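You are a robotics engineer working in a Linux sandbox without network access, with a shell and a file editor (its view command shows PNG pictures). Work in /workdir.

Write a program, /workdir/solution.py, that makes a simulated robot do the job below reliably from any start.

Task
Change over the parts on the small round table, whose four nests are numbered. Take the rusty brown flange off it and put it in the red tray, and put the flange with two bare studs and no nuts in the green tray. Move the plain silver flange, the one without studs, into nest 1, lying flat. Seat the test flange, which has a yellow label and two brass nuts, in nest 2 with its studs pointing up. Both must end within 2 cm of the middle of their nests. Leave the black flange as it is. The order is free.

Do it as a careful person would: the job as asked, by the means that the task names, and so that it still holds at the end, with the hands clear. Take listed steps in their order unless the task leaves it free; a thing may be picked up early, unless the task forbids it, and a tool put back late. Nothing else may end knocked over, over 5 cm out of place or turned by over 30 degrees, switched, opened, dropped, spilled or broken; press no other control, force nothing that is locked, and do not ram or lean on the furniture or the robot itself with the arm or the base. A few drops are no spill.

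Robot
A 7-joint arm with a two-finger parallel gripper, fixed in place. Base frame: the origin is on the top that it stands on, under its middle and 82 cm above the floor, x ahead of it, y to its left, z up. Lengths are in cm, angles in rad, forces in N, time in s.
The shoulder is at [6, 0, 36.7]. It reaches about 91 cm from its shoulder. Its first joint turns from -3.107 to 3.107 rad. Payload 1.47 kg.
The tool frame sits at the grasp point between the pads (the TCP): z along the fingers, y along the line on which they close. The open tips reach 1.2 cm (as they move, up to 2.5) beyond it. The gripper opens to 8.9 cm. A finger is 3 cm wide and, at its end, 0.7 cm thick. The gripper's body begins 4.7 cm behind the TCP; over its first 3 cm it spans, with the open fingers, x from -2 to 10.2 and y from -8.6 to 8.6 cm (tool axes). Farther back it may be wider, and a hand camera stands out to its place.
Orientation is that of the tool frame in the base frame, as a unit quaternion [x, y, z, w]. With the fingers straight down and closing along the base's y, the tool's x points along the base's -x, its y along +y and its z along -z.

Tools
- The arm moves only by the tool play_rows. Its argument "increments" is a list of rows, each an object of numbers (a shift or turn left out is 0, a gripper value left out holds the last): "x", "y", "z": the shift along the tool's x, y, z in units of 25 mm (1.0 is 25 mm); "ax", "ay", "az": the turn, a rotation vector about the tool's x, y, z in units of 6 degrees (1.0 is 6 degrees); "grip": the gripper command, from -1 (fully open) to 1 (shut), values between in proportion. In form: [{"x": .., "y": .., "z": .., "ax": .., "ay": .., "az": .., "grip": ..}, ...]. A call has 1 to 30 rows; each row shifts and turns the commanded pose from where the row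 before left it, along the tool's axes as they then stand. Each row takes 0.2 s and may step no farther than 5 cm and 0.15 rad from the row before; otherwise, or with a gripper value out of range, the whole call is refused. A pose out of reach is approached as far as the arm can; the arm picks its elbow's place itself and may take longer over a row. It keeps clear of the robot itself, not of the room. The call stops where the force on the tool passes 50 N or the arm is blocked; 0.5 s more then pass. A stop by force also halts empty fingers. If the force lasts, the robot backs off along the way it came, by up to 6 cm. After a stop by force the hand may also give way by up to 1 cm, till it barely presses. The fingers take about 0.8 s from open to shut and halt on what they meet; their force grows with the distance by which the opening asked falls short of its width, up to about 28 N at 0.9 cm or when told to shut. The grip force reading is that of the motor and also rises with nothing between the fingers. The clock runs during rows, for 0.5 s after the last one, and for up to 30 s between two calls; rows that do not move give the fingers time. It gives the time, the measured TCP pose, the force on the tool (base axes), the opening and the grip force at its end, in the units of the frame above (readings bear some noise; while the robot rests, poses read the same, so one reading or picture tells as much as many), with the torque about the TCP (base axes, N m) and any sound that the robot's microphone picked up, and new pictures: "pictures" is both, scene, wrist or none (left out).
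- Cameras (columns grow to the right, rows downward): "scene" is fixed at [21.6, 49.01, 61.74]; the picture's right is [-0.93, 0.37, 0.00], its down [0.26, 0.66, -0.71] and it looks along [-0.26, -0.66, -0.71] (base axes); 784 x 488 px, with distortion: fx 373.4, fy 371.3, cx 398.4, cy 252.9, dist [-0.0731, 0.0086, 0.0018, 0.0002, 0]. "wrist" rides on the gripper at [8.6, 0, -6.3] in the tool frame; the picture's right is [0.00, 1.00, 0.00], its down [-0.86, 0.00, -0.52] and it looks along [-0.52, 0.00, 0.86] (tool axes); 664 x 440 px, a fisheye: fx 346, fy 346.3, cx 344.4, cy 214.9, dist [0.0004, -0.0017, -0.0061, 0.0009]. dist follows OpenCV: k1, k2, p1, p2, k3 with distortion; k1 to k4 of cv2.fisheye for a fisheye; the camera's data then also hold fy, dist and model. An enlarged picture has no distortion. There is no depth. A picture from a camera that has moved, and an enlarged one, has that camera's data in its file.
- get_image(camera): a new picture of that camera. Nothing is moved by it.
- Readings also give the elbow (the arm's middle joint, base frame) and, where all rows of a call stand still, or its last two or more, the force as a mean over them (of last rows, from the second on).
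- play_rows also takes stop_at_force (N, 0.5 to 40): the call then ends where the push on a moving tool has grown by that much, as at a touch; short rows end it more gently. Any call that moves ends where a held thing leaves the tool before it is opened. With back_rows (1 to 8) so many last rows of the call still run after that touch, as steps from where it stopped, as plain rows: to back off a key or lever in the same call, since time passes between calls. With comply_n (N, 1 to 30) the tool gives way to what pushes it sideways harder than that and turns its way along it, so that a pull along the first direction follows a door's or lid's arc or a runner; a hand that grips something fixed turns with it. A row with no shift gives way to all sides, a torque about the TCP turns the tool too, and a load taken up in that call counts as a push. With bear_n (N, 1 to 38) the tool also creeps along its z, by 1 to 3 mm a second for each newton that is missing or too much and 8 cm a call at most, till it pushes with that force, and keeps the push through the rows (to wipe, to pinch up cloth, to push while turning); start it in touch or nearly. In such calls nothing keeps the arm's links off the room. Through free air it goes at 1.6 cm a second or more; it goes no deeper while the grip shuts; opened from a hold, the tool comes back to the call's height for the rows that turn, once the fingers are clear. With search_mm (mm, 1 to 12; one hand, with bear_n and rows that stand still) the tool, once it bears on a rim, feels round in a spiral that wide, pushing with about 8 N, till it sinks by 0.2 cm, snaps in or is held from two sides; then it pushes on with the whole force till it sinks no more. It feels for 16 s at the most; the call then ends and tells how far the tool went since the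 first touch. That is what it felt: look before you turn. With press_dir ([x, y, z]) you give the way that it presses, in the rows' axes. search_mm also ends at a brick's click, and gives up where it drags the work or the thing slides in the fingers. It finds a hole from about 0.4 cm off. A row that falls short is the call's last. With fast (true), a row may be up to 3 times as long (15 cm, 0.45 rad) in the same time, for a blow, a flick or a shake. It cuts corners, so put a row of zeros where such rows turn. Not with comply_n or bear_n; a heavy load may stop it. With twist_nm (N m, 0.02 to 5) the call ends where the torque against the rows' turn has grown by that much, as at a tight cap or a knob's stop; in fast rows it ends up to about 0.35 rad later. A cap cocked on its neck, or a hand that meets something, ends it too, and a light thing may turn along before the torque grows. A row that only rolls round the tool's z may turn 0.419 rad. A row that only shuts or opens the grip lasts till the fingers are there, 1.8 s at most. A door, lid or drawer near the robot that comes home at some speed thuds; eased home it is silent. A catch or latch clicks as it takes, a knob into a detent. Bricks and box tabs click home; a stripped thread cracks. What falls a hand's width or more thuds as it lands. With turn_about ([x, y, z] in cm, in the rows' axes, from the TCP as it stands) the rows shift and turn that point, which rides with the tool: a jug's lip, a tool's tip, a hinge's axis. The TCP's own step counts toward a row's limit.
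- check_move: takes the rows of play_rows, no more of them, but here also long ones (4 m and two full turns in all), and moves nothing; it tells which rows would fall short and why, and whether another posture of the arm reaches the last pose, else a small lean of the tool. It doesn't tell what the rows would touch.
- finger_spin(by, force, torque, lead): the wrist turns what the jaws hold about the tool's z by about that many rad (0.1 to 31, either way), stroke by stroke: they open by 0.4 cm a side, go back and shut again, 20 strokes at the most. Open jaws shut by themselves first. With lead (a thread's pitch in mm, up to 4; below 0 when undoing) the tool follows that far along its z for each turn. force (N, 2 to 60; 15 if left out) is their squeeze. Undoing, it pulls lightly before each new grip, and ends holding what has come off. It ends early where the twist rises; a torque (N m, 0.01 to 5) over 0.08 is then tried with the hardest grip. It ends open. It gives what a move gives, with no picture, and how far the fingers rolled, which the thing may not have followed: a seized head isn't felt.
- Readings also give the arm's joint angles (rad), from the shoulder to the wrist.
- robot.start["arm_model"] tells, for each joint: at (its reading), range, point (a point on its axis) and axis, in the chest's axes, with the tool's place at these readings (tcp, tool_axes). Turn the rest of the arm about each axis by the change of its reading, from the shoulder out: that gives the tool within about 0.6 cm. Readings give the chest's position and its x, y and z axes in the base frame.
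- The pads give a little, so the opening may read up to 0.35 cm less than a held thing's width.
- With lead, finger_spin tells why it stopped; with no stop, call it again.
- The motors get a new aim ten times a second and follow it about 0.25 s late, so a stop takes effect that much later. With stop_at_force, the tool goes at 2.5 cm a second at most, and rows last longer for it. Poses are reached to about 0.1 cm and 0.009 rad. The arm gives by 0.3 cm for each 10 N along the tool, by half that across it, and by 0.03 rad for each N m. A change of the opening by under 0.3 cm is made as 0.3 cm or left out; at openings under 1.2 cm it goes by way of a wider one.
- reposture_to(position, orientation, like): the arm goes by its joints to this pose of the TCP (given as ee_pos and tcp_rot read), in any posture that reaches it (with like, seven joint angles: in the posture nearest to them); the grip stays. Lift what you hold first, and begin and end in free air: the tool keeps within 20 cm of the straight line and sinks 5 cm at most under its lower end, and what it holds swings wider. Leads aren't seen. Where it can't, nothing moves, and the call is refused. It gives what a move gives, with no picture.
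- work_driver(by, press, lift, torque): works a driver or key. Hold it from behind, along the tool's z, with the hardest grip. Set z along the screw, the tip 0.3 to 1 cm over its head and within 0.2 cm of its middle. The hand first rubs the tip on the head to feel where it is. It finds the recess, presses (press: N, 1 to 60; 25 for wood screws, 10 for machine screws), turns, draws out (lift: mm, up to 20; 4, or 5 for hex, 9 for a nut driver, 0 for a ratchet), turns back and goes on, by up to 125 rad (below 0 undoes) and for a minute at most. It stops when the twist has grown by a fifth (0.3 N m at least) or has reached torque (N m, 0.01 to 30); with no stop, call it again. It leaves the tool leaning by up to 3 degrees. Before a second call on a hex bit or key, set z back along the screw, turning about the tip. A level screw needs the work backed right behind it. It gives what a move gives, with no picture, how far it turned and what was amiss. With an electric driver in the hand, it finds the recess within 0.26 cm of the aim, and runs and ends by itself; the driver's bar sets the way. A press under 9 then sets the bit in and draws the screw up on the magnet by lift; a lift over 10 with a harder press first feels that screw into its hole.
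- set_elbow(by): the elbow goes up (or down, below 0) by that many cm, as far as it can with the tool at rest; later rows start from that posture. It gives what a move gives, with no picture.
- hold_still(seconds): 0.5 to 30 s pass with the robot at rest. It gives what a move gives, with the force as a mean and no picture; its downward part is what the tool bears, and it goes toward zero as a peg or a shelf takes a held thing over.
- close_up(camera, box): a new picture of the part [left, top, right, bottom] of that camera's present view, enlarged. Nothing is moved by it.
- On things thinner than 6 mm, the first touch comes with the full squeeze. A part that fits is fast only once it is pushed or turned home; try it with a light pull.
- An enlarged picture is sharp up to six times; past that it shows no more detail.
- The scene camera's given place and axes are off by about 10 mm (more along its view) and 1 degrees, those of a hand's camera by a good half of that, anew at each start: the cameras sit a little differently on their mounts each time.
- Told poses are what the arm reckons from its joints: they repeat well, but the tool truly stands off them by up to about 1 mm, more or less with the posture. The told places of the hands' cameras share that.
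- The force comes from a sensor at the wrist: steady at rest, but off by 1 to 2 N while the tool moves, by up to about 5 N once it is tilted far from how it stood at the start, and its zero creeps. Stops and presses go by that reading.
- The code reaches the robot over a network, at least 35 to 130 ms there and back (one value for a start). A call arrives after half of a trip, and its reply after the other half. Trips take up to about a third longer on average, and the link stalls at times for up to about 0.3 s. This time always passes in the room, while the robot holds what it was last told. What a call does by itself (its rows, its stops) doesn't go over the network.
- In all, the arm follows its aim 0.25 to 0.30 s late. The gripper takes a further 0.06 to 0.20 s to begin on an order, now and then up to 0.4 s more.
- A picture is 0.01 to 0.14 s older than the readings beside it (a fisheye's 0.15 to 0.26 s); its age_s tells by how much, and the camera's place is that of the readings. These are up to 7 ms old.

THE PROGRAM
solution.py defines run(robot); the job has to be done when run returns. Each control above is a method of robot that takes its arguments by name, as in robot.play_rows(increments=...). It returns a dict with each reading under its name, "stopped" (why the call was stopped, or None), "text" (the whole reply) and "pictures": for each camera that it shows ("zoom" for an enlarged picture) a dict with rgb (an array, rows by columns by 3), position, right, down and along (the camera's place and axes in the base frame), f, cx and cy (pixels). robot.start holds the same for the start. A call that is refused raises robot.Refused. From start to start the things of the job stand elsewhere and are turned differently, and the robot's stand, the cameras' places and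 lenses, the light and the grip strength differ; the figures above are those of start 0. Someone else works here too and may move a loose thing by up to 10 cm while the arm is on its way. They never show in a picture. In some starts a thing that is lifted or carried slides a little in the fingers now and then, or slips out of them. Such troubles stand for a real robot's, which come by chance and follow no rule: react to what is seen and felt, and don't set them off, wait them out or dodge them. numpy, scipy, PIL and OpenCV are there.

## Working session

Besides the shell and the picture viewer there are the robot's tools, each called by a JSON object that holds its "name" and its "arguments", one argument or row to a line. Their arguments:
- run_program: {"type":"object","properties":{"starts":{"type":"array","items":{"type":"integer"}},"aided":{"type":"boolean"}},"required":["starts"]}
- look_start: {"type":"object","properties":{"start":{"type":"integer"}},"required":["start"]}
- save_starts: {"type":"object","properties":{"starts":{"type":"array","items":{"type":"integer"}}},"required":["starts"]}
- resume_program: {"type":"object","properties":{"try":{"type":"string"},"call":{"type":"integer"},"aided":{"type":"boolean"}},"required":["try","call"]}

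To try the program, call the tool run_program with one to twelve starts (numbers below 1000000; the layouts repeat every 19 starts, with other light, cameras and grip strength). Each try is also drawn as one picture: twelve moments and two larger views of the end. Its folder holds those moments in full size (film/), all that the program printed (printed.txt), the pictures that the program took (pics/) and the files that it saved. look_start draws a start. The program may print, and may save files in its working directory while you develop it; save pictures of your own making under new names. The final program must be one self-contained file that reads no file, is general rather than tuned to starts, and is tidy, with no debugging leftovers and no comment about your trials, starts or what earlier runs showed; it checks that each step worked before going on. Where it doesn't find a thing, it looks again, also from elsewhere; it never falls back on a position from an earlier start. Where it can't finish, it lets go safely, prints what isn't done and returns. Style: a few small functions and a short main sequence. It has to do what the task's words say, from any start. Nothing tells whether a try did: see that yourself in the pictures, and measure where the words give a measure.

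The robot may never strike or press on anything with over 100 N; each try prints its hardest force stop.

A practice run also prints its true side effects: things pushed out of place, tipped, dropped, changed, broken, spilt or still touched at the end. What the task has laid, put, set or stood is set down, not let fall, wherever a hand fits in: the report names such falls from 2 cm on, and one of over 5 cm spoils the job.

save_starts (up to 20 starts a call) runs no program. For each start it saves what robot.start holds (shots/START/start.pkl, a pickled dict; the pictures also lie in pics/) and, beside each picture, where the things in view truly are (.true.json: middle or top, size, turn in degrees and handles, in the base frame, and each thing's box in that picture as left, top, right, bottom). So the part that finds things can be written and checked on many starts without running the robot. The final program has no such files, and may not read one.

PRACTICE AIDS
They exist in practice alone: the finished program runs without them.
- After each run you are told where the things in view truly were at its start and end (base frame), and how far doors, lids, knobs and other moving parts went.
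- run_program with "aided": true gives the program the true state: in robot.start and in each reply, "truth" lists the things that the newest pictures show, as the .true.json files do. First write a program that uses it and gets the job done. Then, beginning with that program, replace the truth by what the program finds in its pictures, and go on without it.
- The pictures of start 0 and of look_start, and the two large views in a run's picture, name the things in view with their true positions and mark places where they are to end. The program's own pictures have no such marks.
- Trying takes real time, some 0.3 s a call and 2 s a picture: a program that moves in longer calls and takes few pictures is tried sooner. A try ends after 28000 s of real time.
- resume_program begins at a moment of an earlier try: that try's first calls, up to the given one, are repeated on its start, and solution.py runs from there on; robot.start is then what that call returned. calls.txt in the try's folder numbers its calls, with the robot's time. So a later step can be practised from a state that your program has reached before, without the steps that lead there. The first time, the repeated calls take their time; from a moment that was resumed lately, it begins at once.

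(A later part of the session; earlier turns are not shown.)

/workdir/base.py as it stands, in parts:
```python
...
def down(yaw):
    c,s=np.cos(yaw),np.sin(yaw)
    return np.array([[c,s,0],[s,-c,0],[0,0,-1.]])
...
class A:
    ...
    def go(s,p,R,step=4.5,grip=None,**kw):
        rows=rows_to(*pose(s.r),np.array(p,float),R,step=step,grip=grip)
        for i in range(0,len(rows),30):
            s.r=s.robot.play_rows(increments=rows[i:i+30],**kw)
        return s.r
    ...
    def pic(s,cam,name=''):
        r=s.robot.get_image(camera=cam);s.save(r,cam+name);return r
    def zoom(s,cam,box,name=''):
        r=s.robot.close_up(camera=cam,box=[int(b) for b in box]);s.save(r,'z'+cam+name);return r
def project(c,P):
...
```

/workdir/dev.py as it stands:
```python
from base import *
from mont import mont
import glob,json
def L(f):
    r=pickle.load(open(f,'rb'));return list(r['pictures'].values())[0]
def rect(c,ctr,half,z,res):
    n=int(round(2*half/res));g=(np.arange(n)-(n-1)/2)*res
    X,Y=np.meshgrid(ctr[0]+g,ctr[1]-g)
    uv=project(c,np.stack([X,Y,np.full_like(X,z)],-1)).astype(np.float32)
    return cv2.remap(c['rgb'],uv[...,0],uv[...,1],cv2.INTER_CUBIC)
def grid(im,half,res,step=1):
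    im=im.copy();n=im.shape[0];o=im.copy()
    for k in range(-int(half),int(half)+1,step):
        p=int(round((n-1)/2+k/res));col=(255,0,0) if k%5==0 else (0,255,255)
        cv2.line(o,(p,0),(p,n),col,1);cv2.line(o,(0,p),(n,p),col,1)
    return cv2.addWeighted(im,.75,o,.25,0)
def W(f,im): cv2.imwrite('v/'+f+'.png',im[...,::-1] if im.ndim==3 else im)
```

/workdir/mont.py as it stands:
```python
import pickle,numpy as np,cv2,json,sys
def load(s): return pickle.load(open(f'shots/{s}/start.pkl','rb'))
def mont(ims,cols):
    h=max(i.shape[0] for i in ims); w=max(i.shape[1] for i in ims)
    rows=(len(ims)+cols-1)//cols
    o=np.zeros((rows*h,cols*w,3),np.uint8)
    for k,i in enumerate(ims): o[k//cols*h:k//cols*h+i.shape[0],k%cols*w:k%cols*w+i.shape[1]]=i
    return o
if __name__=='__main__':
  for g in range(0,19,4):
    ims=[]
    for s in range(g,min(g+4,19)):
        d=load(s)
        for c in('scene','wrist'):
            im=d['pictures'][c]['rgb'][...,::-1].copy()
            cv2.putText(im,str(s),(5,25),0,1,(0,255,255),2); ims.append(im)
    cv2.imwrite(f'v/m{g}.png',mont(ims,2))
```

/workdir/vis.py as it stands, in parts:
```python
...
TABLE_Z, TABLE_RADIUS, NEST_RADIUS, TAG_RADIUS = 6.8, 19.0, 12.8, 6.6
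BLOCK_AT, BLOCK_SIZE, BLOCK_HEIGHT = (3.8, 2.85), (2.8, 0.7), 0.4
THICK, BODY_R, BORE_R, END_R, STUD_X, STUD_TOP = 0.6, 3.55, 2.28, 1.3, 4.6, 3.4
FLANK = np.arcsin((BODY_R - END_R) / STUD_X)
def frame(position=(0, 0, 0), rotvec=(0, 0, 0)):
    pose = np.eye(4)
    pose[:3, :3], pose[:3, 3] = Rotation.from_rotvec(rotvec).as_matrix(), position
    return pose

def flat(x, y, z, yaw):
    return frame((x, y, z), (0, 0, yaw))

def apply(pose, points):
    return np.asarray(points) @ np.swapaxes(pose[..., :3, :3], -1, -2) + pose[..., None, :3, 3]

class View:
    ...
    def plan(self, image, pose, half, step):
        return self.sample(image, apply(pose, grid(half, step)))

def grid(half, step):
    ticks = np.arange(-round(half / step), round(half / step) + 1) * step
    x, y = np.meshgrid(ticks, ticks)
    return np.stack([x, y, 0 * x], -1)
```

View /workdir/v/a.png

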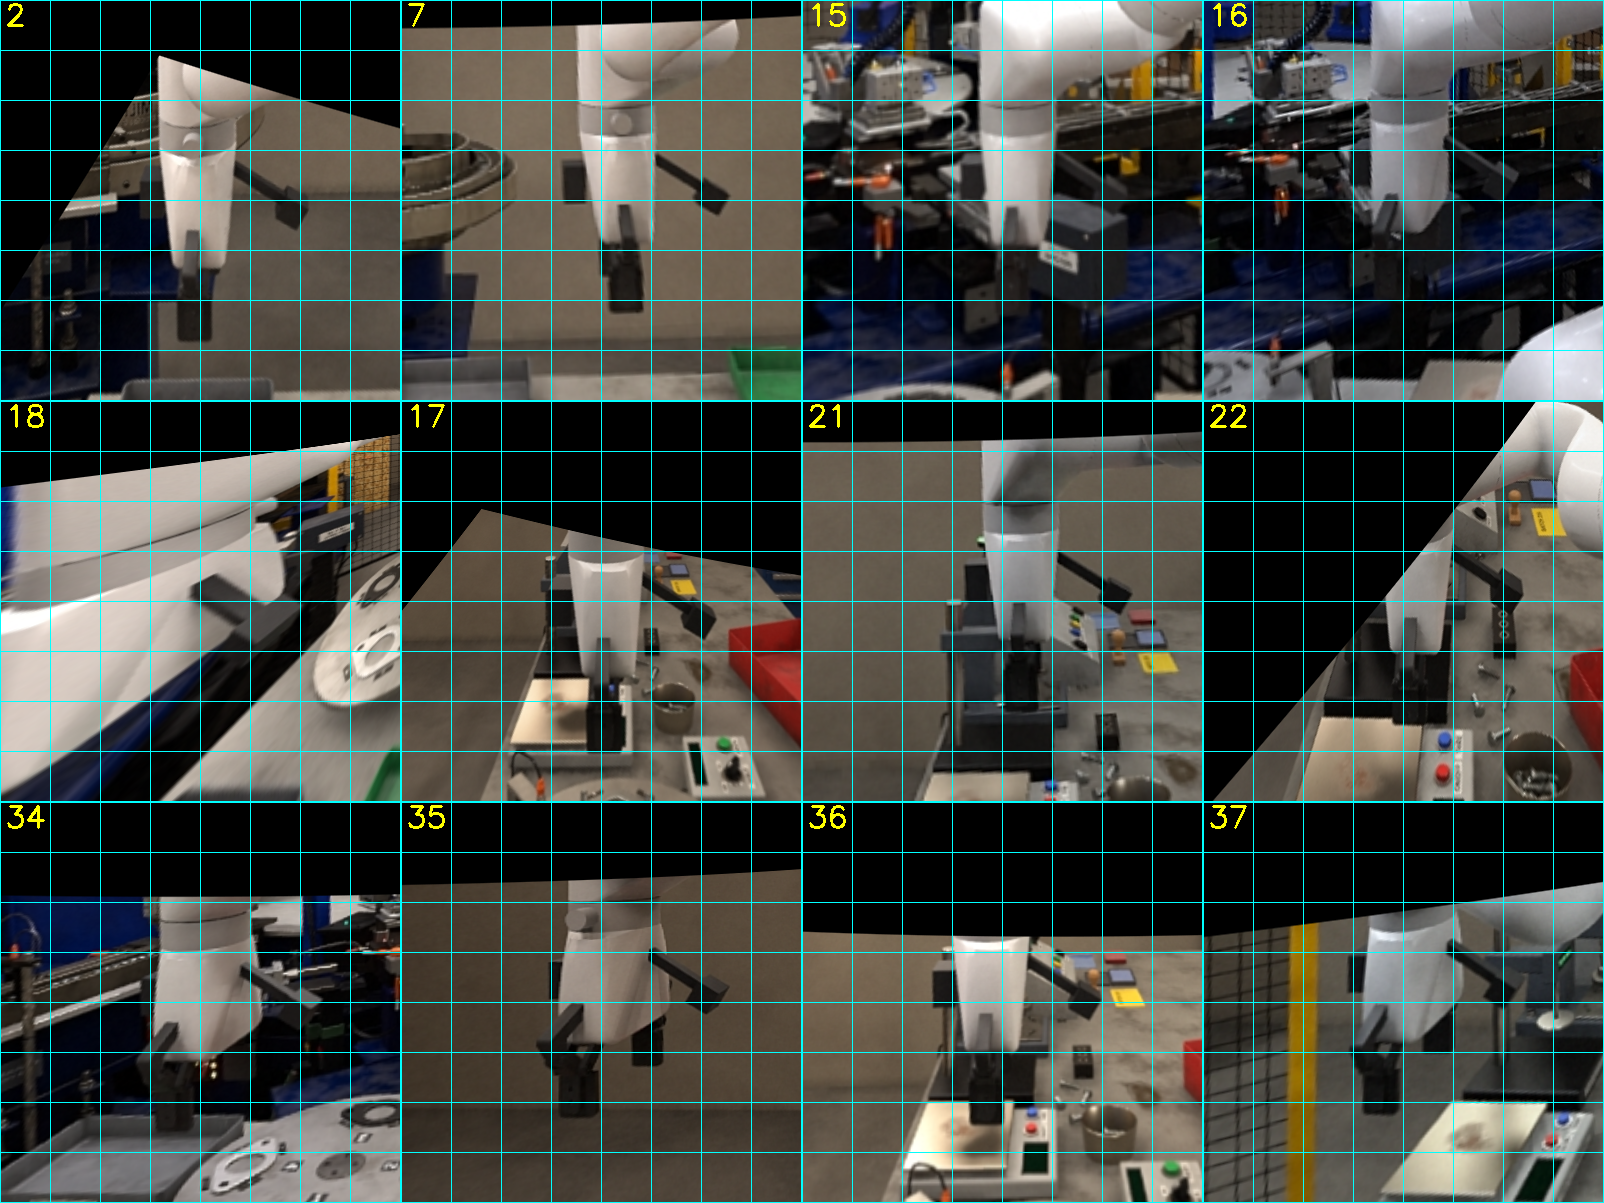

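```bash
cd /workdir; cat > mot.py <<'E'

SHOULDER = np.array([6.0, 0.0, 36.7])
UPPER_ARM, FOREARM, WRIST_OFFSET, TOOL_LENGTH = 29.77, 35.12, 7.6, 24.7
DOWN = frame(rotvec=(np.pi, 0, 0))
CAMERA = np.array([8.6, 0, -6.3])
TIP, PAD = 1.88, 1.5
HAND = np.array([[-1.5, 1.5, 3.55, 4.9, TIP], [-1.5, 1.5, -4.9, -3.55, TIP],
                 [-2.5, 2.5, -8.8, 8.8, -2.0], [-4.2, 4.2, -7.0, 7.0, -4.5],
                 [0, 11.3, -2.4, 2.4, -4.7], [-6.9, 0, -2.3, 2.3, -6.8], [-6, 6, -7, 7, -13]])
TRAYS = {"red": (30.0, 22.0, 8.0), "green": (26.0, 19.0, 4.0)}
TRAY_FLOOR = 0.3
inv = np.linalg.inv


def wrap(angle):
    return (angle + np.pi) % (2 * np.pi) - np.pi

def heading(pose):
    return np.arctan2(pose[..., 1, 0], pose[..., 0, 0])

def bearing(pose):
    return np.arctan2(pose[..., 1, 3] - SHOULDER[1], pose[..., 0, 3] - SHOULDER[0])

def raised(pose, height):
    return frame((0, 0, height)) @ pose

def nest(table, number):
    return table @ flat(0, 0, 0, (number - 1) * np.pi / 2) @ flat(NEST_RADIUS, 0, 0, np.pi / 2)

def blocks(table):
    return [nest(table, n) @ flat(i * BLOCK_AT[0], j * BLOCK_AT[1], 0, -i * j * FLANK)
            for n in (1, 2, 3, 4) for i in (-1, 1) for j in (-1, 1)]

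def circle(radius, z=0.0, centre=(0, 0), step=0.3, span=(0, 2 * np.pi)):
    a = np.linspace(*span, int(radius * (span[1] - span[0]) / step) + 2)[1:]
    return np.stack([centre[0] + radius * np.cos(a), centre[1] + radius * np.sin(a), 0 * a + z], -1)

def slab(length, width, z, step):
    x, y = np.meshgrid(*[np.linspace(-s / 2, s / 2, int(s / step) + 2) for s in (length, width)])
    return np.stack([x, y, 0 * x + z], -1).reshape(-1, 3)

def rim(length, width, z, step):
    p = slab(length, width, z, step)
    return p[(abs(p[:, 0]) == length / 2) | (abs(p[:, 1]) == width / 2)]

def outline(z):
    a = np.linspace(0, 2 * np.pi, 24, endpoint=False)
    pts = np.concatenate([circle(BODY_R), circle(END_R, centre=(STUD_X, 0)), circle(END_R, centre=(-STUD_X, 0))])
    hull = cv2.convexHull(pts[:, :2].astype("f4"))[:, 0]
    hull = np.vstack([hull, hull[:1]])
    s = np.r_[0, np.cumsum(np.linalg.norm(np.diff(hull, axis=0), axis=1))]
    t = np.arange(0, s[-1], 0.3)
    return np.stack([np.interp(t, s, hull[:, 0]), np.interp(t, s, hull[:, 1]), 0 * t + z], -1)

def reachable(poses):
    back = SHOULDER - poses[..., :3, 3] + TOOL_LENGTH * poses[..., :3, 2]
    axial = (back * poses[..., :3, 2]).sum(-1)
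    lateral = np.sqrt((back ** 2).sum(-1) - axial ** 2)
    span = np.hypot(axial, lateral - WRIST_OFFSET)
    return (span < UPPER_ARM + FOREARM - 0.6) & (abs(wrap(heading(poses) - bearing(poses))) < 2.4)

def clearance(poses, points, boxes=HAND):
    near = np.linalg.norm(points[:, :2] - poses[:, :2, 3].mean(0), axis=1) < 22 + np.ptp(poses[:, :2, 3], axis=0).max() / 2
    x, y, z = np.moveaxis(apply(inv(poses).astype("f4"), points[near].astype("f4")), -1, 0)
    gaps = [np.maximum.reduce([x0 - x, x - x1, y0 - y, y - y1, z - z1]).min(-1, initial=9)
            for x0, x1, y0, y1, z1 in boxes.astype("f4")]
    return np.min(gaps, 0)

def pose_cost(poses, points):
    cost = np.full(len(poses), np.inf)
    ok = reachable(poses)
    if ok.any():
        gap = clearance(poses[ok], points)
        cost[ok] = 10 * np.maximum(0.6 - gap, 0) ** 2 + 5 * (gap < 0.1) + 0.1 * wrap(heading(poses[ok]) - bearing(poses[ok])) ** 2
    return cost


class Arm:
    def __init__(self, robot):
        self.robot, self.state, self.mount = robot, robot.start, np.eye(4)

    @property
    def pose(self):
        return frame(self.state["ee_pos"], Rotation.from_quat(self.state["tcp_rot"]).as_rotvec())

    def follow(self, poses, **options):
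        rows = []
        for a, b in zip([self.pose, *poses], [*poses, poses[-1], poses[-1]]):
            step = inv(a) @ b
            turn = Rotation.from_matrix(step[:3, :3]).as_rotvec(degrees=True) / 6
            rows.append(dict(zip(("x", "y", "z", "ax", "ay", "az"), map(float, [*step[:3, 3] / 2.5, *turn]))))
        rows.append({"x": 0.0})
        for i in range(0, len(rows), 30):
            self.state = self.robot.play_rows(increments=rows[i:i + 30], **options)
            if self.state["stopped"] or "out of reach" in self.state["text"]:
                print("   !", self.state["stopped"], [l for l in self.state["text"].split("\n") if "reach" in l], self.state["ee_pos"], self.state["joint angles"])
                return False
        return True

    def move(self, goal, step=4.0, **options):
        return self.follow(line(self.pose, goal, step), **options)

    def travel(self, goal, height):
        start = self.pose
        ends = [raised(p, max(height - p[2, 3], 0)) for p in (start, goal)]
        return self.follow(line(start, ends[0], 4) + arc(*ends) + line(ends[1], goal, 4))

    def grip(self, opening):
        self.state = self.robot.play_rows(increments=[{"grip": float(np.clip(1 - opening / 4.45, -1, 1))}])
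        return self.state["opening"]

    def unwind(self, goal):
        r = np.linalg.norm(goal[:2, 3] - SHOULDER[:2]) - WRIST_OFFSET
        h = goal[2, 3] + TOOL_LENGTH - SHOULDER[2]
        span = np.hypot(r, h)
        lift = np.arctan2(r, h) - np.arccos((UPPER_ARM ** 2 + span ** 2 - FOREARM ** 2) / (2 * UPPER_ARM * span)) - 0.177
        bend = np.arccos((UPPER_ARM ** 2 + FOREARM ** 2 - span ** 2) / (2 * UPPER_ARM * FOREARM)) - 0.4
        like = [bearing(goal), lift, 0, np.pi - bend, 0, bend - lift, wrap(bearing(goal) - heading(goal))]
        self.state = self.robot.reposture_to(position=goal[:3, 3].tolist(), like=list(map(float, like)),
                                             orientation=Rotation.from_matrix(goal[:3, :3]).as_quat().tolist())

    def look(self, camera="wrist"):
        reply = self.robot.get_image(camera=camera)
        self.truth = reply.get("truth")
        return View(reply["pictures"][camera], self.mount if camera == "wrist" else np.eye(4))


def line(start, goal, step):
    turn = Rotation.from_matrix(start[:3, :3].T @ goal[:3, :3]).as_rotvec()
    shift = goal[:3, 3] - start[:3, 3]
    n = int(max(np.linalg.norm(shift) / step, np.linalg.norm(turn) / 0.13)) + 1
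    return [frame(shift * k / n) @ start @ frame(rotvec=turn * k / n) for k in range(1, n + 1)]

def arc(start, goal):
    def polar(pose):
        local = flat(0, 0, 0, -bearing(pose)) @ frame(-SHOULDER) @ pose @ DOWN
        return np.r_[bearing(pose), local[:3, 3], Rotation.from_matrix(local[:3, :3]).as_rotvec()]
    a, b = polar(start), polar(goal)
    swing = abs(b[0] - a[0])
    n = int(max((swing * max(a[1], b[1]) + np.linalg.norm((b - a)[1:4])) / 4.5,
                (swing + np.linalg.norm((b - a)[4:])) / 0.14)) + 1
    return [flat(*SHOULDER, q[0]) @ frame(q[1:4], q[4:]) @ DOWN for q in np.linspace(a, b, n + 1)[1:]]

def viewpoint(target, distance, side=0.0):
    spot = frame(target)
    for tilt in np.radians(np.arange(0, 70, 5)):
        pose = (flat(*target, bearing(spot)) @ frame(rotvec=(0, -tilt, 0)) @ flat(0, 0, 0, side) @ DOWN
                @ frame(distance * np.array([0.42, 0, -0.91]) - CAMERA))
        if reachable(pose):
            return pose

def grasps(flange, floor):
    options = []
    for turn, tilt, shift, rise in itertools.product(np.radians([0, -9, 9, -18, 18, -26, 26]),
                                               np.radians([0, -8, 8, -16, 16, 22, 28, 34, 40, 46]),
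                                               (0, -0.5, 0.5, -1.0, 1.0), (0.05, BLOCK_HEIGHT + 0.08)):
        if tilt and shift:
            continue
        edge = min(PAD, 0.1 / np.sin(abs(tilt))) if tilt else PAD
        corner = frame((np.sign(tilt) * (PAD - edge) + shift, 0, -TIP))
        sides = apply(flange, [[s * -BODY_R * np.sin(turn), s * BODY_R * np.cos(turn), THICK] for s in (-1, 1)])
        z = floor + rise + edge * np.sin(abs(tilt))
        overlap = min(sides[:, 2].min() - z, THICK)
        for flip in (0, np.pi):
            pose = flat(*sides.mean(0)[:2], z, heading(flange) + turn + flip) @ frame(rotvec=(0, -tilt, 0)) @ DOWN @ corner
            cost = abs(turn) * 0.5 + 3 * abs(tilt) + 0.3 * shift ** 2 + 0.5 * (tilt != 0) + 30 * max(0.45 - overlap, 0) ** 2
            if overlap > 0.08:
                options.append((pose, cost))
    return map(np.array, zip(*options))


class Scene:
    def __init__(self):
        self.table, self.trays, self.flanges = None, {}, {}

    def obstacles(self, floor, without=None):
        plug = np.array([[15.3, 0, 6.9], [16.3, 0, 7.9], [17.5, 0, 8.4], [18.8, 0, 8.5], [20, 0, 8.3], [21.3, 0, 7.7], [22.5, 0, 6.6], [23.2, 0, 5]])
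        sensor = np.vstack([slab(8.6, 2.4, 2.9, 0.8) + [18.4, 0, 0], *[plug + [0, s, 0] for s in (-0.4, 0.4)], circle(0.7, 6.9, (15.3, 0))])
        parts = [slab(27, 33.5, 10, 1.5) + [0, 4.25, 0], circle(7, 20, SHOULDER, 1.5), circle(4, 60, (-9.5, 17), 1.5),
                 apply(self.table, np.vstack([circle(r, step=1) for r in (TABLE_RADIUS, 16, 13, 10, 7)])),
                 apply(self.table, np.vstack([circle(r, 0.3) for r in (3, 2.2)])),
                 apply(self.table @ flat(0, 0, 0, 0.75 * np.pi), sensor),
                 *[apply(block, slab(*BLOCK_SIZE, BLOCK_HEIGHT, 0.3)) for block in blocks(self.table)]]
        for colour, tray in self.trays.items():
            length, width, height = TRAYS[colour]
            parts += [apply(tray, rim(length - 0.6, width - 0.6, height, 0.8))]
        for kind, flange in self.flanges.items():
            if kind != without:
                parts += [apply(flange, outline(THICK))]
                if kind in ("bare", "test"):
                    parts += [apply(flange, circle(0.5, STUD_TOP, (x, 0))) for x in (-STUD_X, STUD_X)]
        points = np.vstack(parts)
        return points[points[:, 2] > floor + 0.1]

    def floor_at(self, position):
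        if np.linalg.norm(position[:2] - self.table[:2, 3]) < TABLE_RADIUS and position[2] > 4:
            return TABLE_Z
        for colour, tray in self.trays.items():
            if (abs(apply(inv(tray), [position])[0, :2]) < np.array(TRAYS[colour][:2]) / 2).all():
                return TRAY_FLOOR
        return 0.0

    def places(self, goal, kind):
        if goal not in TRAYS:
            return np.array([nest(self.table, goal) @ flat(0, 0, 0, a) for a in (0, np.pi)]), np.zeros(2)
        length, width, _ = TRAYS[goal]
        spots = np.array([self.trays[goal] @ flat(x, y, TRAY_FLOOR, a) for x in np.linspace(-1, 1, 9) * (length / 2 - 5)
                          for y in np.linspace(-1, 1, 5) * (width / 2 - 5) for a in np.arange(12) * np.pi / 6])
        gap = clearance(spots @ DOWN, self.obstacles(TRAY_FLOOR, kind), np.array([[-5.9, 5.9, -3.55, 3.55, 1]]))
        return spots[gap > 0.5], 0.1 * np.maximum(4 - gap[gap > 0.5], 0) ** 2

    def placing(self, kind, goal, hold, cache=None):
        spots, cost = cache or self.places(goal, kind)
        poses = spots @ inv(hold)
        cost = cost + pose_cost(poses, self.obstacles(spots[0, 2, 3], kind))
        return poses[cost.argmin()], cost.min()

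    def picking(self, kind, goal):
        flange = self.flanges[kind]
        floor = self.floor_at(flange[:3, 3])
        poses, cost = grasps(flange, floor)
        cost = cost + pose_cost(poses, self.obstacles(floor, kind))
        level = flat(*flange[:3, 3], heading(flange))
        best, cache = (None, np.inf), self.places(goal, kind)
        for i in np.argsort(cost)[:60]:
            if cost[i] >= best[1]:
                break
            total = cost[i] + self.placing(kind, goal, inv(poses[i]) @ level, cache)[1]
            if total < best[1]:
                best = poses[i], total
        return best
E
cat > aided.py <<'E'

NAMES={'rusty flange':'rusty','zinc-plated flange':'plain','bare studded flange':'bare','studded test flange':'test','blackened flange':'black'}
def absorb(S,truth):
    for t in truth or []:
        n=t['name']
        if n in NAMES:
            S.flanges[NAMES[n]]=flat(*t['centre'][:2],t['centre'][2]-t['size'][2]/2,np.radians(t['yaw']))
        if n=='round table nest one': S.table=flat(*t['top'],np.radians(t['yaw']))@inv(nest(np.eye(4),1))
        if n=='red scrap tray': S.trays['red']=flat(*(t.get('top') or t['centre'])[:2],0,np.radians(t['yaw']))
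        if n=='green tray': S.trays['green']=flat(*(t.get('top') or t['centre'])[:2],0,np.radians(t['yaw']))
def run(robot):
    import pickle
    arm=Arm(robot);S=Scene();absorb(S,robot.start['truth']);log=[]
    def look(tag):
        v=arm.look();absorb(S,arm.truth);log.append(dict(tag=tag,pic=v.data,truth=arm.truth,pose=arm.pose,opening=arm.state['opening']))
    def rel(kind):
        t=[t for t in arm.truth if NAMES.get(t['name'])==kind]
        g=inv(arm.pose)@S.flanges[kind]
        return f"{g[:3,3].round(2)} yaw {np.degrees(heading(g)):.0f} tilt {t[0]['tilt'] if t else None} open {arm.state['opening']} F {arm.state['force']} ff {arm.state['finger_force']}"
    arm.move(raised(arm.pose,40-arm.pose[2,3]))
    b=bearing(arm.pose)
    arm.unwind(flat(*SHOULDER[:2],0,b)@flat(40,0,40,0)@DOWN);print(arm.state['joint angles'])
    try:
      for side in (-1.2,0,1.2):
        arm.travel(viewpoint(S.table[:3,3],33,side),25);look('table')
      for kind,goal in (('rusty','red'),('bare','green'),('plain',1),('test',2)):
        if goal in TRAYS:
            if goal not in S.trays: arm.travel(viewpoint([5,-38,0],45),25);look('search')
            arm.travel(viewpoint(S.trays[goal][:3,3],40),25);look('tray '+goal)
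        for k in range(3):
            if kind not in S.flanges: arm.travel(viewpoint([0,36,0],40),25);look('search')
            vp=viewpoint(S.flanges[kind][:3,3],22)
            if vp is None: print('no view');break
            arm.travel(vp,20);look('flange '+kind)
            g,c=S.picking(kind,goal)
            if g is None: print(kind,'no grasp');break
            print(kind,'grasp cost',round(c,2),g[:3,3].round(1),'side',round(np.degrees(wrap(heading(g)-bearing(g)))),'tilt',round(np.degrees(np.arcsin(g[2,0]))),'d',round(np.degrees(wrap(heading(g)-heading(S.flanges[kind])))))
            f0=S.flanges[kind].copy()
            arm.grip(8.2);arm.travel(raised(g,6),18);look('hover '+kind)
            if np.linalg.norm(S.flanges[kind][:3,3]-f0[:3,3])>.3: print('MOVED',f0[:3,3],S.flanges[kind][:3,3]);continue
            arm.move(raised(g,1),2,stop_at_force=4);look('low '+kind)
            if np.linalg.norm(S.flanges[kind][:3,3]-f0[:3,3])>.3: print('MOVED low',f0[:3,3],S.flanges[kind][:3,3]);continue
            arm.move(g,.25,stop_at_force=4);print('  err',(arm.pose-g)[:3,3].round(2),arm.state['joint angles'])
            arm.grip(0);print('  shut',arm.state['opening'],arm.state['force'],(arm.pose-g)[:3,3].round(2))
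            hold=inv(g)@flat(*f0[:3,3],heading(f0))
            arm.move(raised(g,4),1);look('held '+kind);print('  lifted',rel(kind))
            p,c=S.placing(kind,goal,hold);print('  place cost',round(c,2),p[:3,3].round(1),'side',round(np.degrees(wrap(heading(p)-bearing(p)))))
            if not arm.travel(raised(p,8),19): 
                look('lost '+kind);print('  LOST?',rel(kind),S.flanges[kind][:3,3],arm.state['text'])
                if arm.state['opening']<6: arm.grip(9);continue
            look('held '+kind);print('  carried',rel(kind))
            p,c=S.placing(kind,goal,hold)
            arm.move(raised(p,1),2,stop_at_force=4);look('held '+kind);print('  low',rel(kind))
            arm.move(raised(p,-.4),.12,stop_at_force=3);print('  set',(arm.pose-p)[:3,3].round(2))
            arm.grip(8.2);arm.move(raised(p,8),2)
            arm.travel(viewpoint(p[:3,3]-[0,0,2],22),15);look('done '+kind);print('  done',S.flanges[kind][:3,3],(p@hold)[:3,3].round(1),[t['tilt'] for t in arm.truth if NAMES.get(t['name'])==kind])
            break
      arm.travel(viewpoint(S.table[:3,3],33),25);look('table')
    finally: pickle.dump(log,open('log.pkl','wb'))
E
(echo "import itertools"; cat vis.py mot.py aided.py) > solution.py; python3 - <<'E'
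import time,json
from solution import *
for s in range(19):
    S=Scene()
    for k in (s,s+19):
      for c in('scene','wrist'): absorb(S,json.load(open(f'shots/{k}/pics/000_{c}.true.json'))['things'])
    if 'red' not in S.trays: S.trays['red']=flat(4,-38,0,1.5)
    o=[];t=time.time()
    for kind,goal in (('rusty','red'),('bare','green'),('plain',1),('test',2)):
        g,c=S.picking(kind,goal)
        o.append(f"{kind} {c:.2f}"+('' if g is None else f" t{np.degrees(np.arcsin(g[2,0])):.0f} d{np.degrees(wrap(2*(heading(g)-heading(S.flanges[kind])))/2):.0f} z{g[2,3]:.1f}"))
        del S.flanges[kind]
    print(s,' | '.join(o),round(time.time()-t,1))
E
```

```text
0 rusty 0.13 t0 d0 z8.7 | bare 0.59 t0 d9 z8.7 | plain 0.22 t0 d-0 z8.7 | test 0.80 t0 d-9 z1.9 0.2
1 rusty 0.25 t0 d0 z8.7 | bare 1.26 t8 d9 z8.9 | plain 0.22 t0 d-0 z8.7 | test 0.78 t0 d-9 z1.9 0.1
2 rusty 0.38 t0 d26 z8.7 | bare 0.40 t0 d18 z8.7 | plain 0.22 t0 d-0 z8.7 | test 11.12 t-16 d26 z2.3 0.2
3 rusty 1.80 t8 d18 z9.4 | bare 2.35 t16 d-9 z9.1 | plain 2.83 t28 d18 z9.2 | test 0.78 t0 d-9 z1.9 0.2
4 rusty 0.09 t0 d0 z8.7 | bare 1.67 t16 d18 z9.1 | plain 3.00 t28 d18 z9.2 | test 0.77 t0 d-9 z1.9 0.1
5 rusty 0.02 t0 d0 z8.7 | bare 0.44 t0 d26 z8.7 | plain 2.92 t34 d18 z9.2 | test 4.62 t0 d-9 z2.4 0.1
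6 rusty 0.09 t0 d0 z8.7 | bare 1.86 t16 d-26 z9.1 | plain 0.13 t0 d-0 z8.7 | test 0.78 t0 d-9 z1.9 0.1
7 rusty 0.25 t0 d0 z8.7 | bare 1.93 t0 d26 z8.7 | plain 0.13 t0 d-0 z8.7 | test 13.77 t-16 d-18 z2.3 0.1
8 rusty 0.08 t0 d0 z8.7 | bare 1.47 t8 d0 z8.9 | plain 0.23 t0 d-0 z8.7 | test 0.79 t0 d-9 z1.9 0.1
9 rusty 0.19 t0 d0 z8.7 | bare 1.08 t8 d0 z8.9 | plain 0.22 t0 d-0 z8.7 | test 6.11 t-16 d-18 z2.3 0.1
10 rusty 0.09 t0 d0 z8.7 | bare 1.41 t8 d0 z8.9 | plain 3.47 t34 d-18 z9.2 | test 0.79 t0 d-9 z1.9 0.2
11 rusty 0.02 t0 d0 z8.7 | bare 1.37 t8 d0 z8.9 | plain 0.13 t0 d-0 z8.7 | test 0.78 t0 d-9 z1.9 0.1
12 rusty 0.16 t0 d0 z8.7 | bare 1.37 t8 d0 z8.9 | plain 0.16 t0 d-0 z8.7 | test 3.89 t-16 d-18 z2.3 0.1
13 rusty 0.02 t0 d0 z8.7 | bare 10.22 t8 d-26 z8.9 | plain 12.67 t40 d26 z9.3 | test inf 0.1
14 rusty 0.08 t0 d-0 z8.7 | bare 2.86 t8 d-9 z8.9 | plain 3.39 t34 d18 z9.2 | test 0.77 t0 d-9 z1.9 0.2
15 rusty 0.13 t0 d-0 z8.7 | bare 1.29 t8 d0 z8.9 | plain 0.12 t0 d0 z8.7 | test inf 0.1
16 rusty 0.70 t0 d-26 z8.7 | bare 12.36 t40 d0 z9.3 | plain 4.90 t40 d26 z9.3 | test 1.73 t22 d-0 z2.4 0.2
17 rusty 0.25 t0 d-18 z8.7 | bare 2.16 t28 d-0 z9.2 | plain 0.23 t0 d-0 z8.7 | test 0.79 t0 d-9 z1.9 0.1
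18 rusty 0.27 t0 d9 z8.7 | bare 0.40 t0 d18 z8.7 | plain 0.23 t0 d-0 z8.7 | test 0.78 t0 d-9 z1.9 0.1
```

```bash
cd /workdir; cat > plot.py <<'E'
import json
from mont import mont
def scene_of(M,s):
    S=M.Scene()
    for k in (s,s+19):
      for c in('scene','wrist'): M.absorb(S,json.load(open(f'shots/{k}/pics/000_{c}.true.json'))['things'])
    if 'red' not in S.trays: S.trays['red']=M.flat(4,-38,0,1.5)
    return S
E
python3 - <<'E'
import solution as M
from solution import *
from plot import *
ims=[]
for s,kind,goal in [(3,'plain',1),(10,'plain',1),(14,'plain',1),(3,'rusty','red'),(3,'bare','green'),(6,'bare','green'),(17,'bare','green'),(8,'bare','green'),(2,'test',2),(7,'test',2),(5,'test',2),(16,'plain',1)]:
    S=scene_of(M,s);F=S.flanges[kind];im=np.full((400,400,3),255,'u1')
    px=lambda P:np.round((np.asarray(P)[...,:2]-F[:2,3])*[16,-16]+200).astype(int)
    for p in px(S.obstacles(-1,kind)): cv2.circle(im,tuple(p),1,(0,0,0),-1)
    cv2.polylines(im,[px(apply(F,outline(0)))],True,(255,0,0))
    if kind=='plain': del S.flanges['rusty']
    if kind=='test': del S.flanges['bare']
    g,c=S.picking(kind,goal)
    for x0,x1,y0,y1,z in HAND[:6]: cv2.polylines(im,[px(apply(g,[[x0,y0,z],[x1,y0,z],[x1,y1,z],[x0,y1,z]]))],True,(0,0,255))
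    cv2.putText(im,f'{s} {kind} {c:.2f} t{np.degrees(np.arcsin(g[2,0])):.0f}',(5,20),0,.6,(0,120,0),2);ims.append(im)
cv2.imwrite('v/a.png',mont(ims,4))
E
cp solution.py aided_full.py
cat base.py > solution.py; cat >> solution.py <<'E'
def run(robot):
    a=A(robot)
    a.r=robot.reposture_to(position=[41.5,-2.5,35],orientation=[1,0,0,0],like=[0,0,0,1.9,0,1.2,0])
    for yaw in (0,1.57):
      for g in (-0.85,):
        a.go([30,-8,50],down(yaw-1.38+(0 if yaw==0 else 0)),grip=g);r=robot.hold_still(seconds=1);print(r['ee_pos'],r['tcp_rot'],r['opening'])
        c=a.pic('scene')['pictures']['scene'];u,v=project(c,[30,-8,55]);a.zoom('scene',[max(0,u-100),max(0,v-80),u+100,v+80])
E
```

```text
(no output)
```

View /workdir/v/a.png

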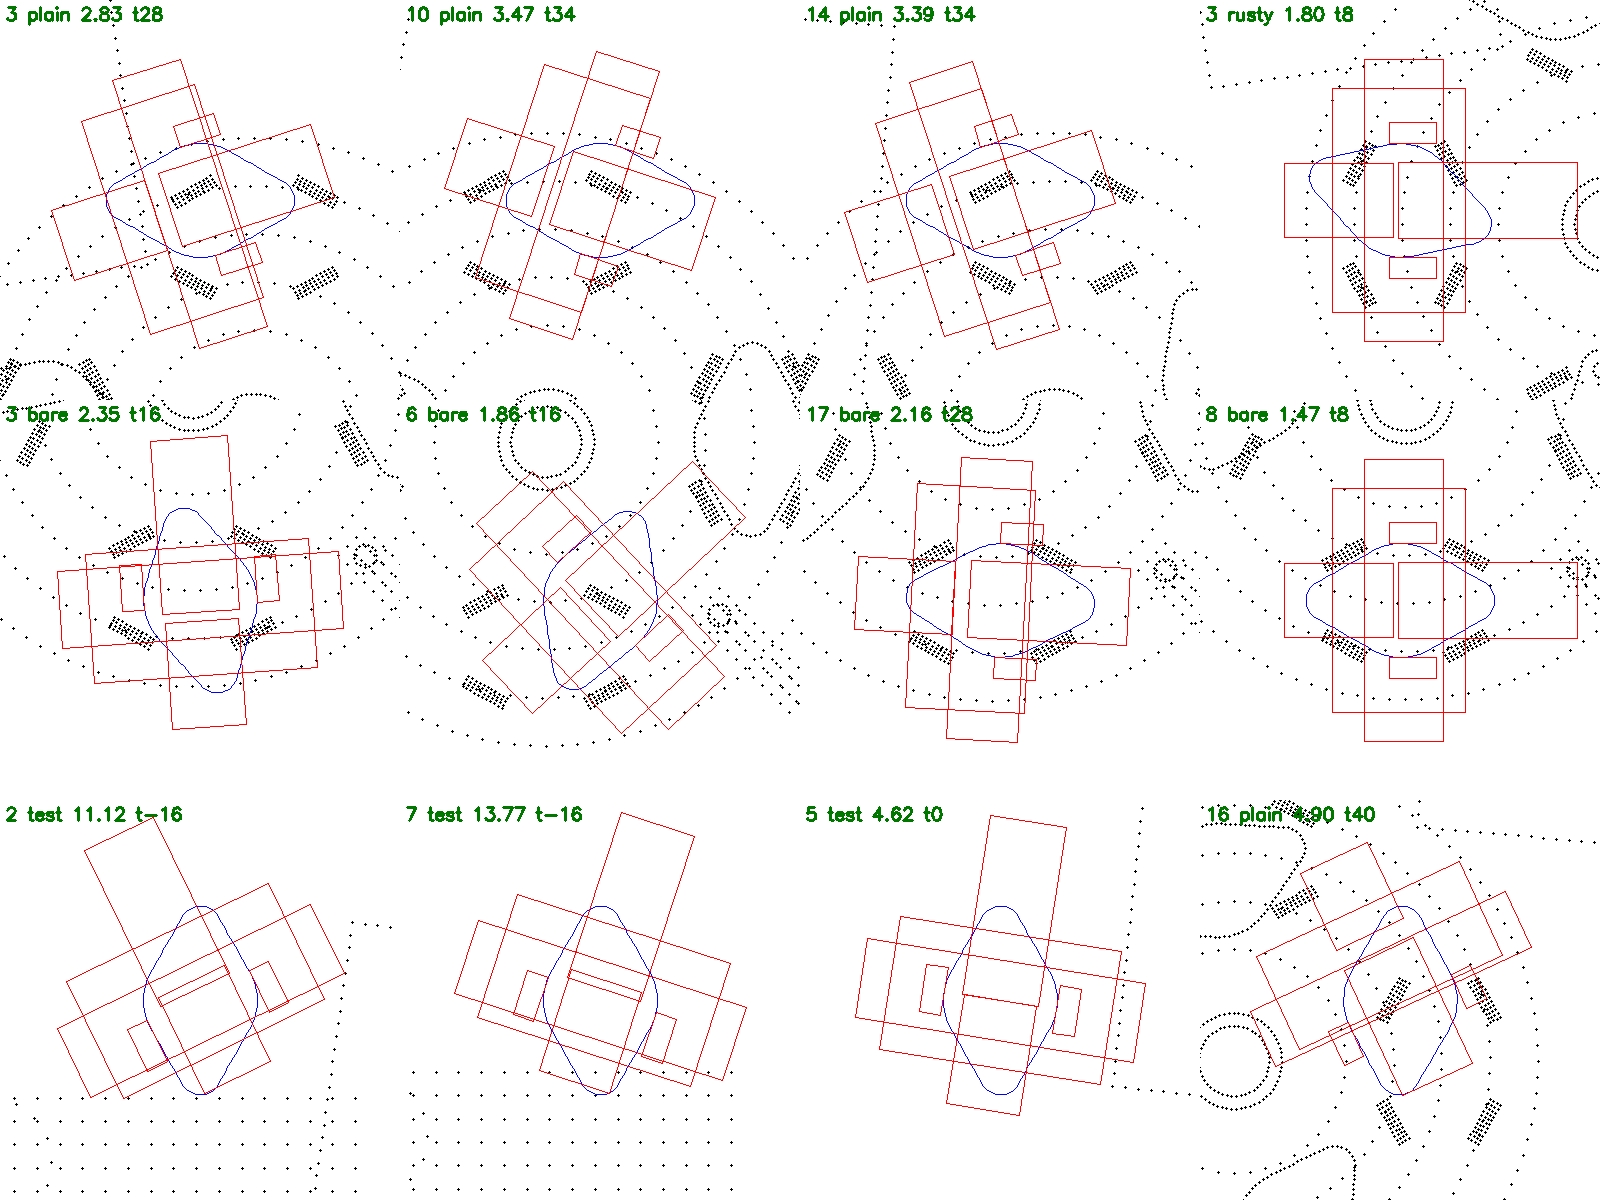

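{"name": "run_program", "arguments": {
  "starts": [35]
}}

```text
start 35: the program ran to its end; ended at 13 s after 9 calls; force stops 0; side effects: none; picture: runs/005_start35/film.png
truly, at the start (base frame, cm): rusty flange middle [66.5, -30.2, 7.3], turned 26.0 degrees; red scrap tray top [35.9, -2.9, 0.3], turned -87.0 degrees; zinc-plated flange middle [77.9, -37.7, 7.1], turned 89.0 degrees; round table nest one top [67.5, -28.7, 6.8], turned 180.0 degrees; bare studded flange middle [54.8, -41.2, 8.5], turned -90.0 degrees; green tray top [92.4, -18.8, 0.3], turned 175.0 degrees; studded test flange middle [83.5, 5.2, 1.7], turned 180.0 degrees; round table nest two top [54.7, -41.5, 6.8], turned -90.0 degrees; blackened flange middle [71.2, -51.9, 7.1], turned 56.0 degrees; red scrap tray middle [35.9, -2.9, 4.5], turned -87.0 degrees; round table power switch middle [45.2, -23.1, 5.2], turned to 0.0 degrees (shut 0.0, open 90.0); round table index button middle [39.1, -23.1, 4.5], slid to -0.0 (shut 0.0, open 0.4)
truly, at the end (base frame, cm): rusty flange middle [66.5, -30.2, 7.3], turned 26.0 degrees; red scrap tray top [35.9, -2.9, 0.3], turned -87.0 degrees; zinc-plated flange middle [77.9, -37.7, 7.1], turned 89.0 degrees; round table nest one top [67.5, -28.7, 6.8], turned 180.0 degrees; bare studded flange middle [54.8, -41.2, 8.5], turned -90.0 degrees; green tray top [92.4, -18.8, 0.3], turned 175.0 degrees; studded test flange middle [83.5, 5.2, 1.7], turned 180.0 degrees; round table nest two top [54.7, -41.5, 6.8], turned -90.0 degrees; blackened flange middle [71.2, -51.9, 7.1], turned 56.0 degrees
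truly, parts that move: round table power switch turns from 0 (shut) to 90 (open) degrees: 0 at the start, 0 to 0 on the way, 0 at the end; round table index button slides from 0 (shut) to 4 (open) mm: -0 at the start, -0 to -0 on the way, -0 at the end
[29.98, -8.02, 49.97] [0.772, -0.635, -0.001, -0.003] 8.2
[30.01, -8.07, 49.96] [0.996, 0.092, -0.004, 0.0] 8.2
```

```bash
cd /workdir; python3 - <<'E'
from dev import *
from vis import View,flat,frame,apply
ims=[]
for f,p,q,rv in (('001',[29.98, -8.02, 49.97],[0.772, -0.635, -0.001, -0.003],0),('003',[30.01, -8.07, 49.96],[0.996, 0.092, -0.004, 0.0],1)):
  v=View(L(glob.glob(f'runs/005_start35/{f}*pkl')[0]));T=frame(p,Rot.from_quat(q).as_rotvec())
  print(apply(np.linalg.inv(T),[v.pose[:3,3]]))
  for rv in (0,1):
    P=T@flat(0,0,-8,rv*np.pi/2)@frame(rotvec=(np.pi/2,0,0))
    im=v.plan(v.rgb,P,14,.04);im=(255*(im/255.)**.6).astype('u1')
    ims.append(grid(im,14,.04))
W('a',mont(ims,2))
E
```

```text
[[ 35.50295697  31.65796812 -11.4469778 ]]
[[-31.45023572  35.81315092 -10.93622395]]
```

View /workdir/v/a.png

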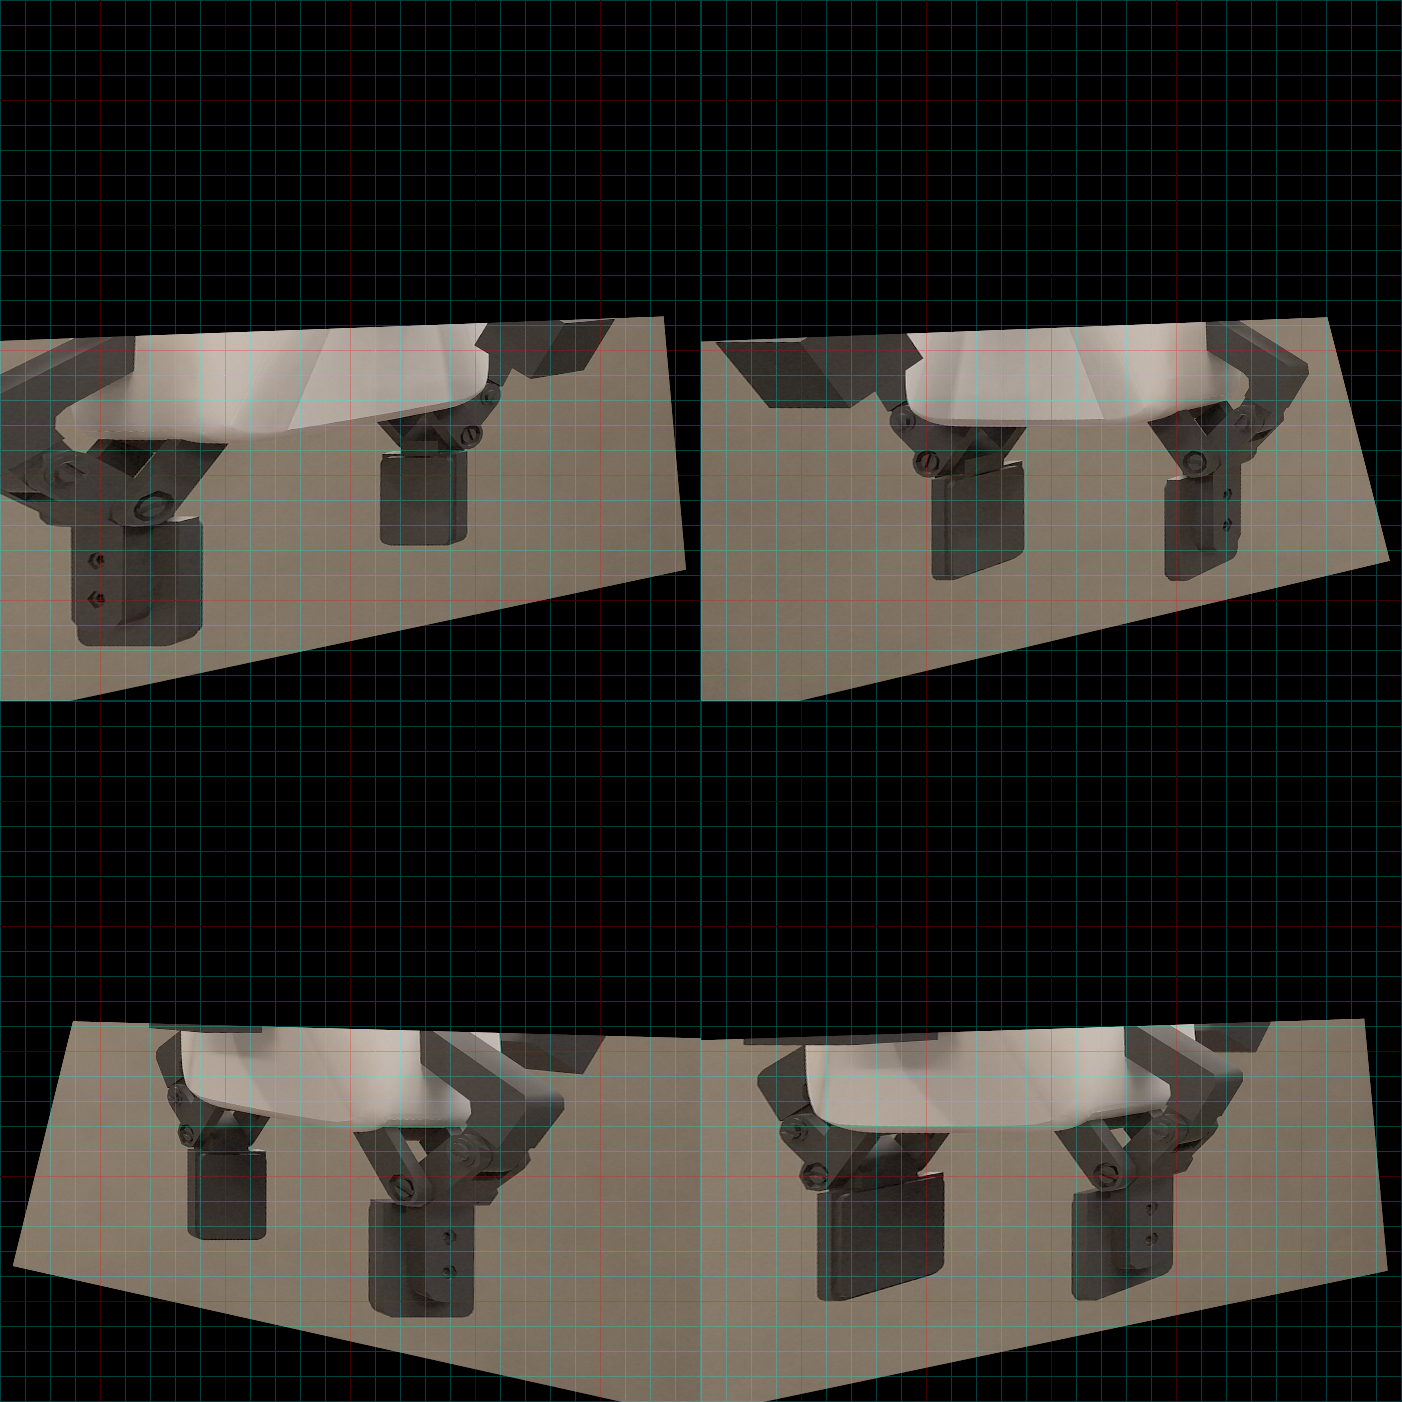

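```bash
cd /workdir; python3 - <<'E'
s=open('mot.py').read()
a=s.index('HAND = ');b=s.index('TRAYS =')
s=s[:a]+'''HAND = np.array([[-1.5, 1.5, 3.55, 4.85, TIP], [-1.5, 1.5, -4.85, -3.55, TIP], [-1.5, 1.5, -5.4, 5.4, 1.1],
                 [-2, 2, -6.8, 6.8, -2.1], [-2.6, 2.6, -8.5, 8.5, -3.8], [0, 10.8, -1.9, 1.9, -5.0],
                 [-4, 4, -6.5, 6.5, -7.7], [-6.7, 0, -1.9, 1.9, -7.6], [-5, 5, -6.5, 6.5, -13]])
'''+s[b:]
s=s.replace('22.0, 8.0','22.0, 9.0')
s=s.replace('''            return np.array([nest(self.table, goal) @ flat(0, 0, 0, a) for a in (0, np.pi)]), np.zeros(2)''','''            return np.array([nest(self.table, goal) @ flat(0, 0, z, a) for a in (0, np.pi) for z in (0, 0.55)]), np.array([0, 1.0, 0, 1.0])''')
s=s.replace('''    gaps = [np.maximum.reduce([x0 - x, x - x1, y0 - y, y - y1, z - z1]).min(-1, initial=9)''','''    gaps = [np.maximum.reduce([x0 - x, x - x1, y0 - y, y - y1, 3 * (z - z1)]).min(-1, initial=9)''')
open('mot.py','w').write(s)
s=open('aided.py').read()
s=s.replace("raised(p,-.4),.12","raised(p,-.8),.12")
open('aided.py','w').write(s)
E
(echo "import itertools"; cat vis.py mot.py aided.py) > solution.py; cat > plans.py <<'E'
import time,json
import solution as M
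from solution import *
from plot import *
for s in range(19):
    S=scene_of(M,s)
    o=[];t=time.time()
    for kind,goal in (('rusty','red'),('bare','green'),('plain',1),('test',2)):
        g,c=S.picking(kind,goal)
        o.append(f"{kind} {c:.2f}"+('' if g is None else f" t{np.degrees(np.arcsin(g[2,0])):.0f} d{np.degrees(wrap(2*(heading(g)-heading(S.flanges[kind])))/2):.0f} z{g[2,3]:.1f}"))
        del S.flanges[kind]
    print(s,' | '.join(o),round(time.time()-t,1))
E
python3 plans.py
```

```text
0 rusty 0.13 t0 d0 z8.7 | bare 0.11 t0 d0 z8.7 | plain 0.22 t0 d-0 z8.7 | test 0.63 t0 d-9 z1.9 0.2
1 rusty 0.25 t0 d0 z8.7 | bare 0.30 t0 d18 z8.7 | plain 0.22 t0 d-0 z8.7 | test 0.61 t0 d-9 z1.9 0.1
2 rusty 0.38 t0 d26 z8.7 | bare 0.24 t0 d18 z9.2 | plain 0.22 t0 d-0 z8.7 | test 1.63 t0 d-26 z1.9 0.2
3 rusty 1.49 t16 d9 z9.1 | bare 2.07 t0 d0 z9.2 | plain 1.52 t0 d26 z8.7 | test 0.61 t0 d-9 z1.9 0.2
4 rusty 0.09 t0 d0 z8.7 | bare 0.36 t0 d26 z8.7 | plain 1.40 t0 d26 z8.7 | test 0.60 t0 d-9 z1.9 0.1
5 rusty 0.02 t0 d0 z8.7 | bare 0.33 t0 d-26 z8.7 | plain 1.54 t0 d26 z8.7 | test 0.60 t0 d-9 z1.9 0.1
6 rusty 0.09 t0 d0 z8.7 | bare 0.21 t0 d-18 z8.7 | plain 0.13 t0 d-0 z8.7 | test 0.61 t0 d-9 z1.9 0.1
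7 rusty 0.25 t0 d0 z8.7 | bare 0.68 t0 d-26 z8.7 | plain 0.13 t0 d-0 z8.7 | test 2.01 t-8 d-9 z2.1 0.1
8 rusty 0.08 t0 d0 z8.7 | bare 1.20 t8 d0 z8.9 | plain 0.23 t0 d-0 z8.7 | test 0.62 t0 d-9 z1.9 0.1
9 rusty 0.19 t0 d0 z8.7 | bare 1.05 t8 d0 z8.9 | plain 0.22 t0 d-0 z8.7 | test 1.46 t0 d-18 z1.9 0.1
10 rusty 0.09 t0 d0 z8.7 | bare 1.22 t8 d0 z8.9 | plain 1.64 t0 d-26 z8.7 | test 0.62 t0 d-9 z1.9 0.1
11 rusty 0.02 t0 d0 z8.7 | bare 1.21 t8 d0 z8.9 | plain 0.13 t0 d-0 z8.7 | test 0.61 t0 d-9 z1.9 0.1
12 rusty 0.16 t0 d0 z8.7 | bare 1.24 t8 d0 z8.9 | plain 0.16 t0 d-0 z8.7 | test 1.91 t0 d-18 z1.9 0.1
13 rusty 0.02 t0 d0 z8.7 | bare 15.07 t8 d-26 z8.9 | plain 6.41 t46 d26 z9.2 | test inf 0.2
14 rusty 0.08 t0 d-0 z8.7 | bare 2.39 t-16 d-9 z9.1 | plain 1.62 t0 d26 z8.7 | test 0.60 t0 d-9 z1.9 0.3
15 rusty 0.13 t0 d-0 z8.7 | bare 1.29 t8 d0 z8.9 | plain 0.12 t0 d0 z8.7 | test inf 0.1
16 rusty 0.68 t0 d-26 z8.7 | bare 5.16 t40 d-9 z9.3 | plain 4.98 t40 d26 z9.3 | test 1.73 t22 d-0 z2.4 0.2
17 rusty 0.25 t0 d-18 z8.7 | bare 1.35 t16 d-0 z9.1 | plain 0.23 t0 d-0 z8.7 | test 0.62 t0 d-9 z1.9 0.1
18 rusty 0.27 t0 d9 z8.7 | bare 0.17 t0 d9 z8.7 | plain 0.23 t0 d-0 z8.7 | test 0.61 t0 d-9 z1.9 0.1
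```

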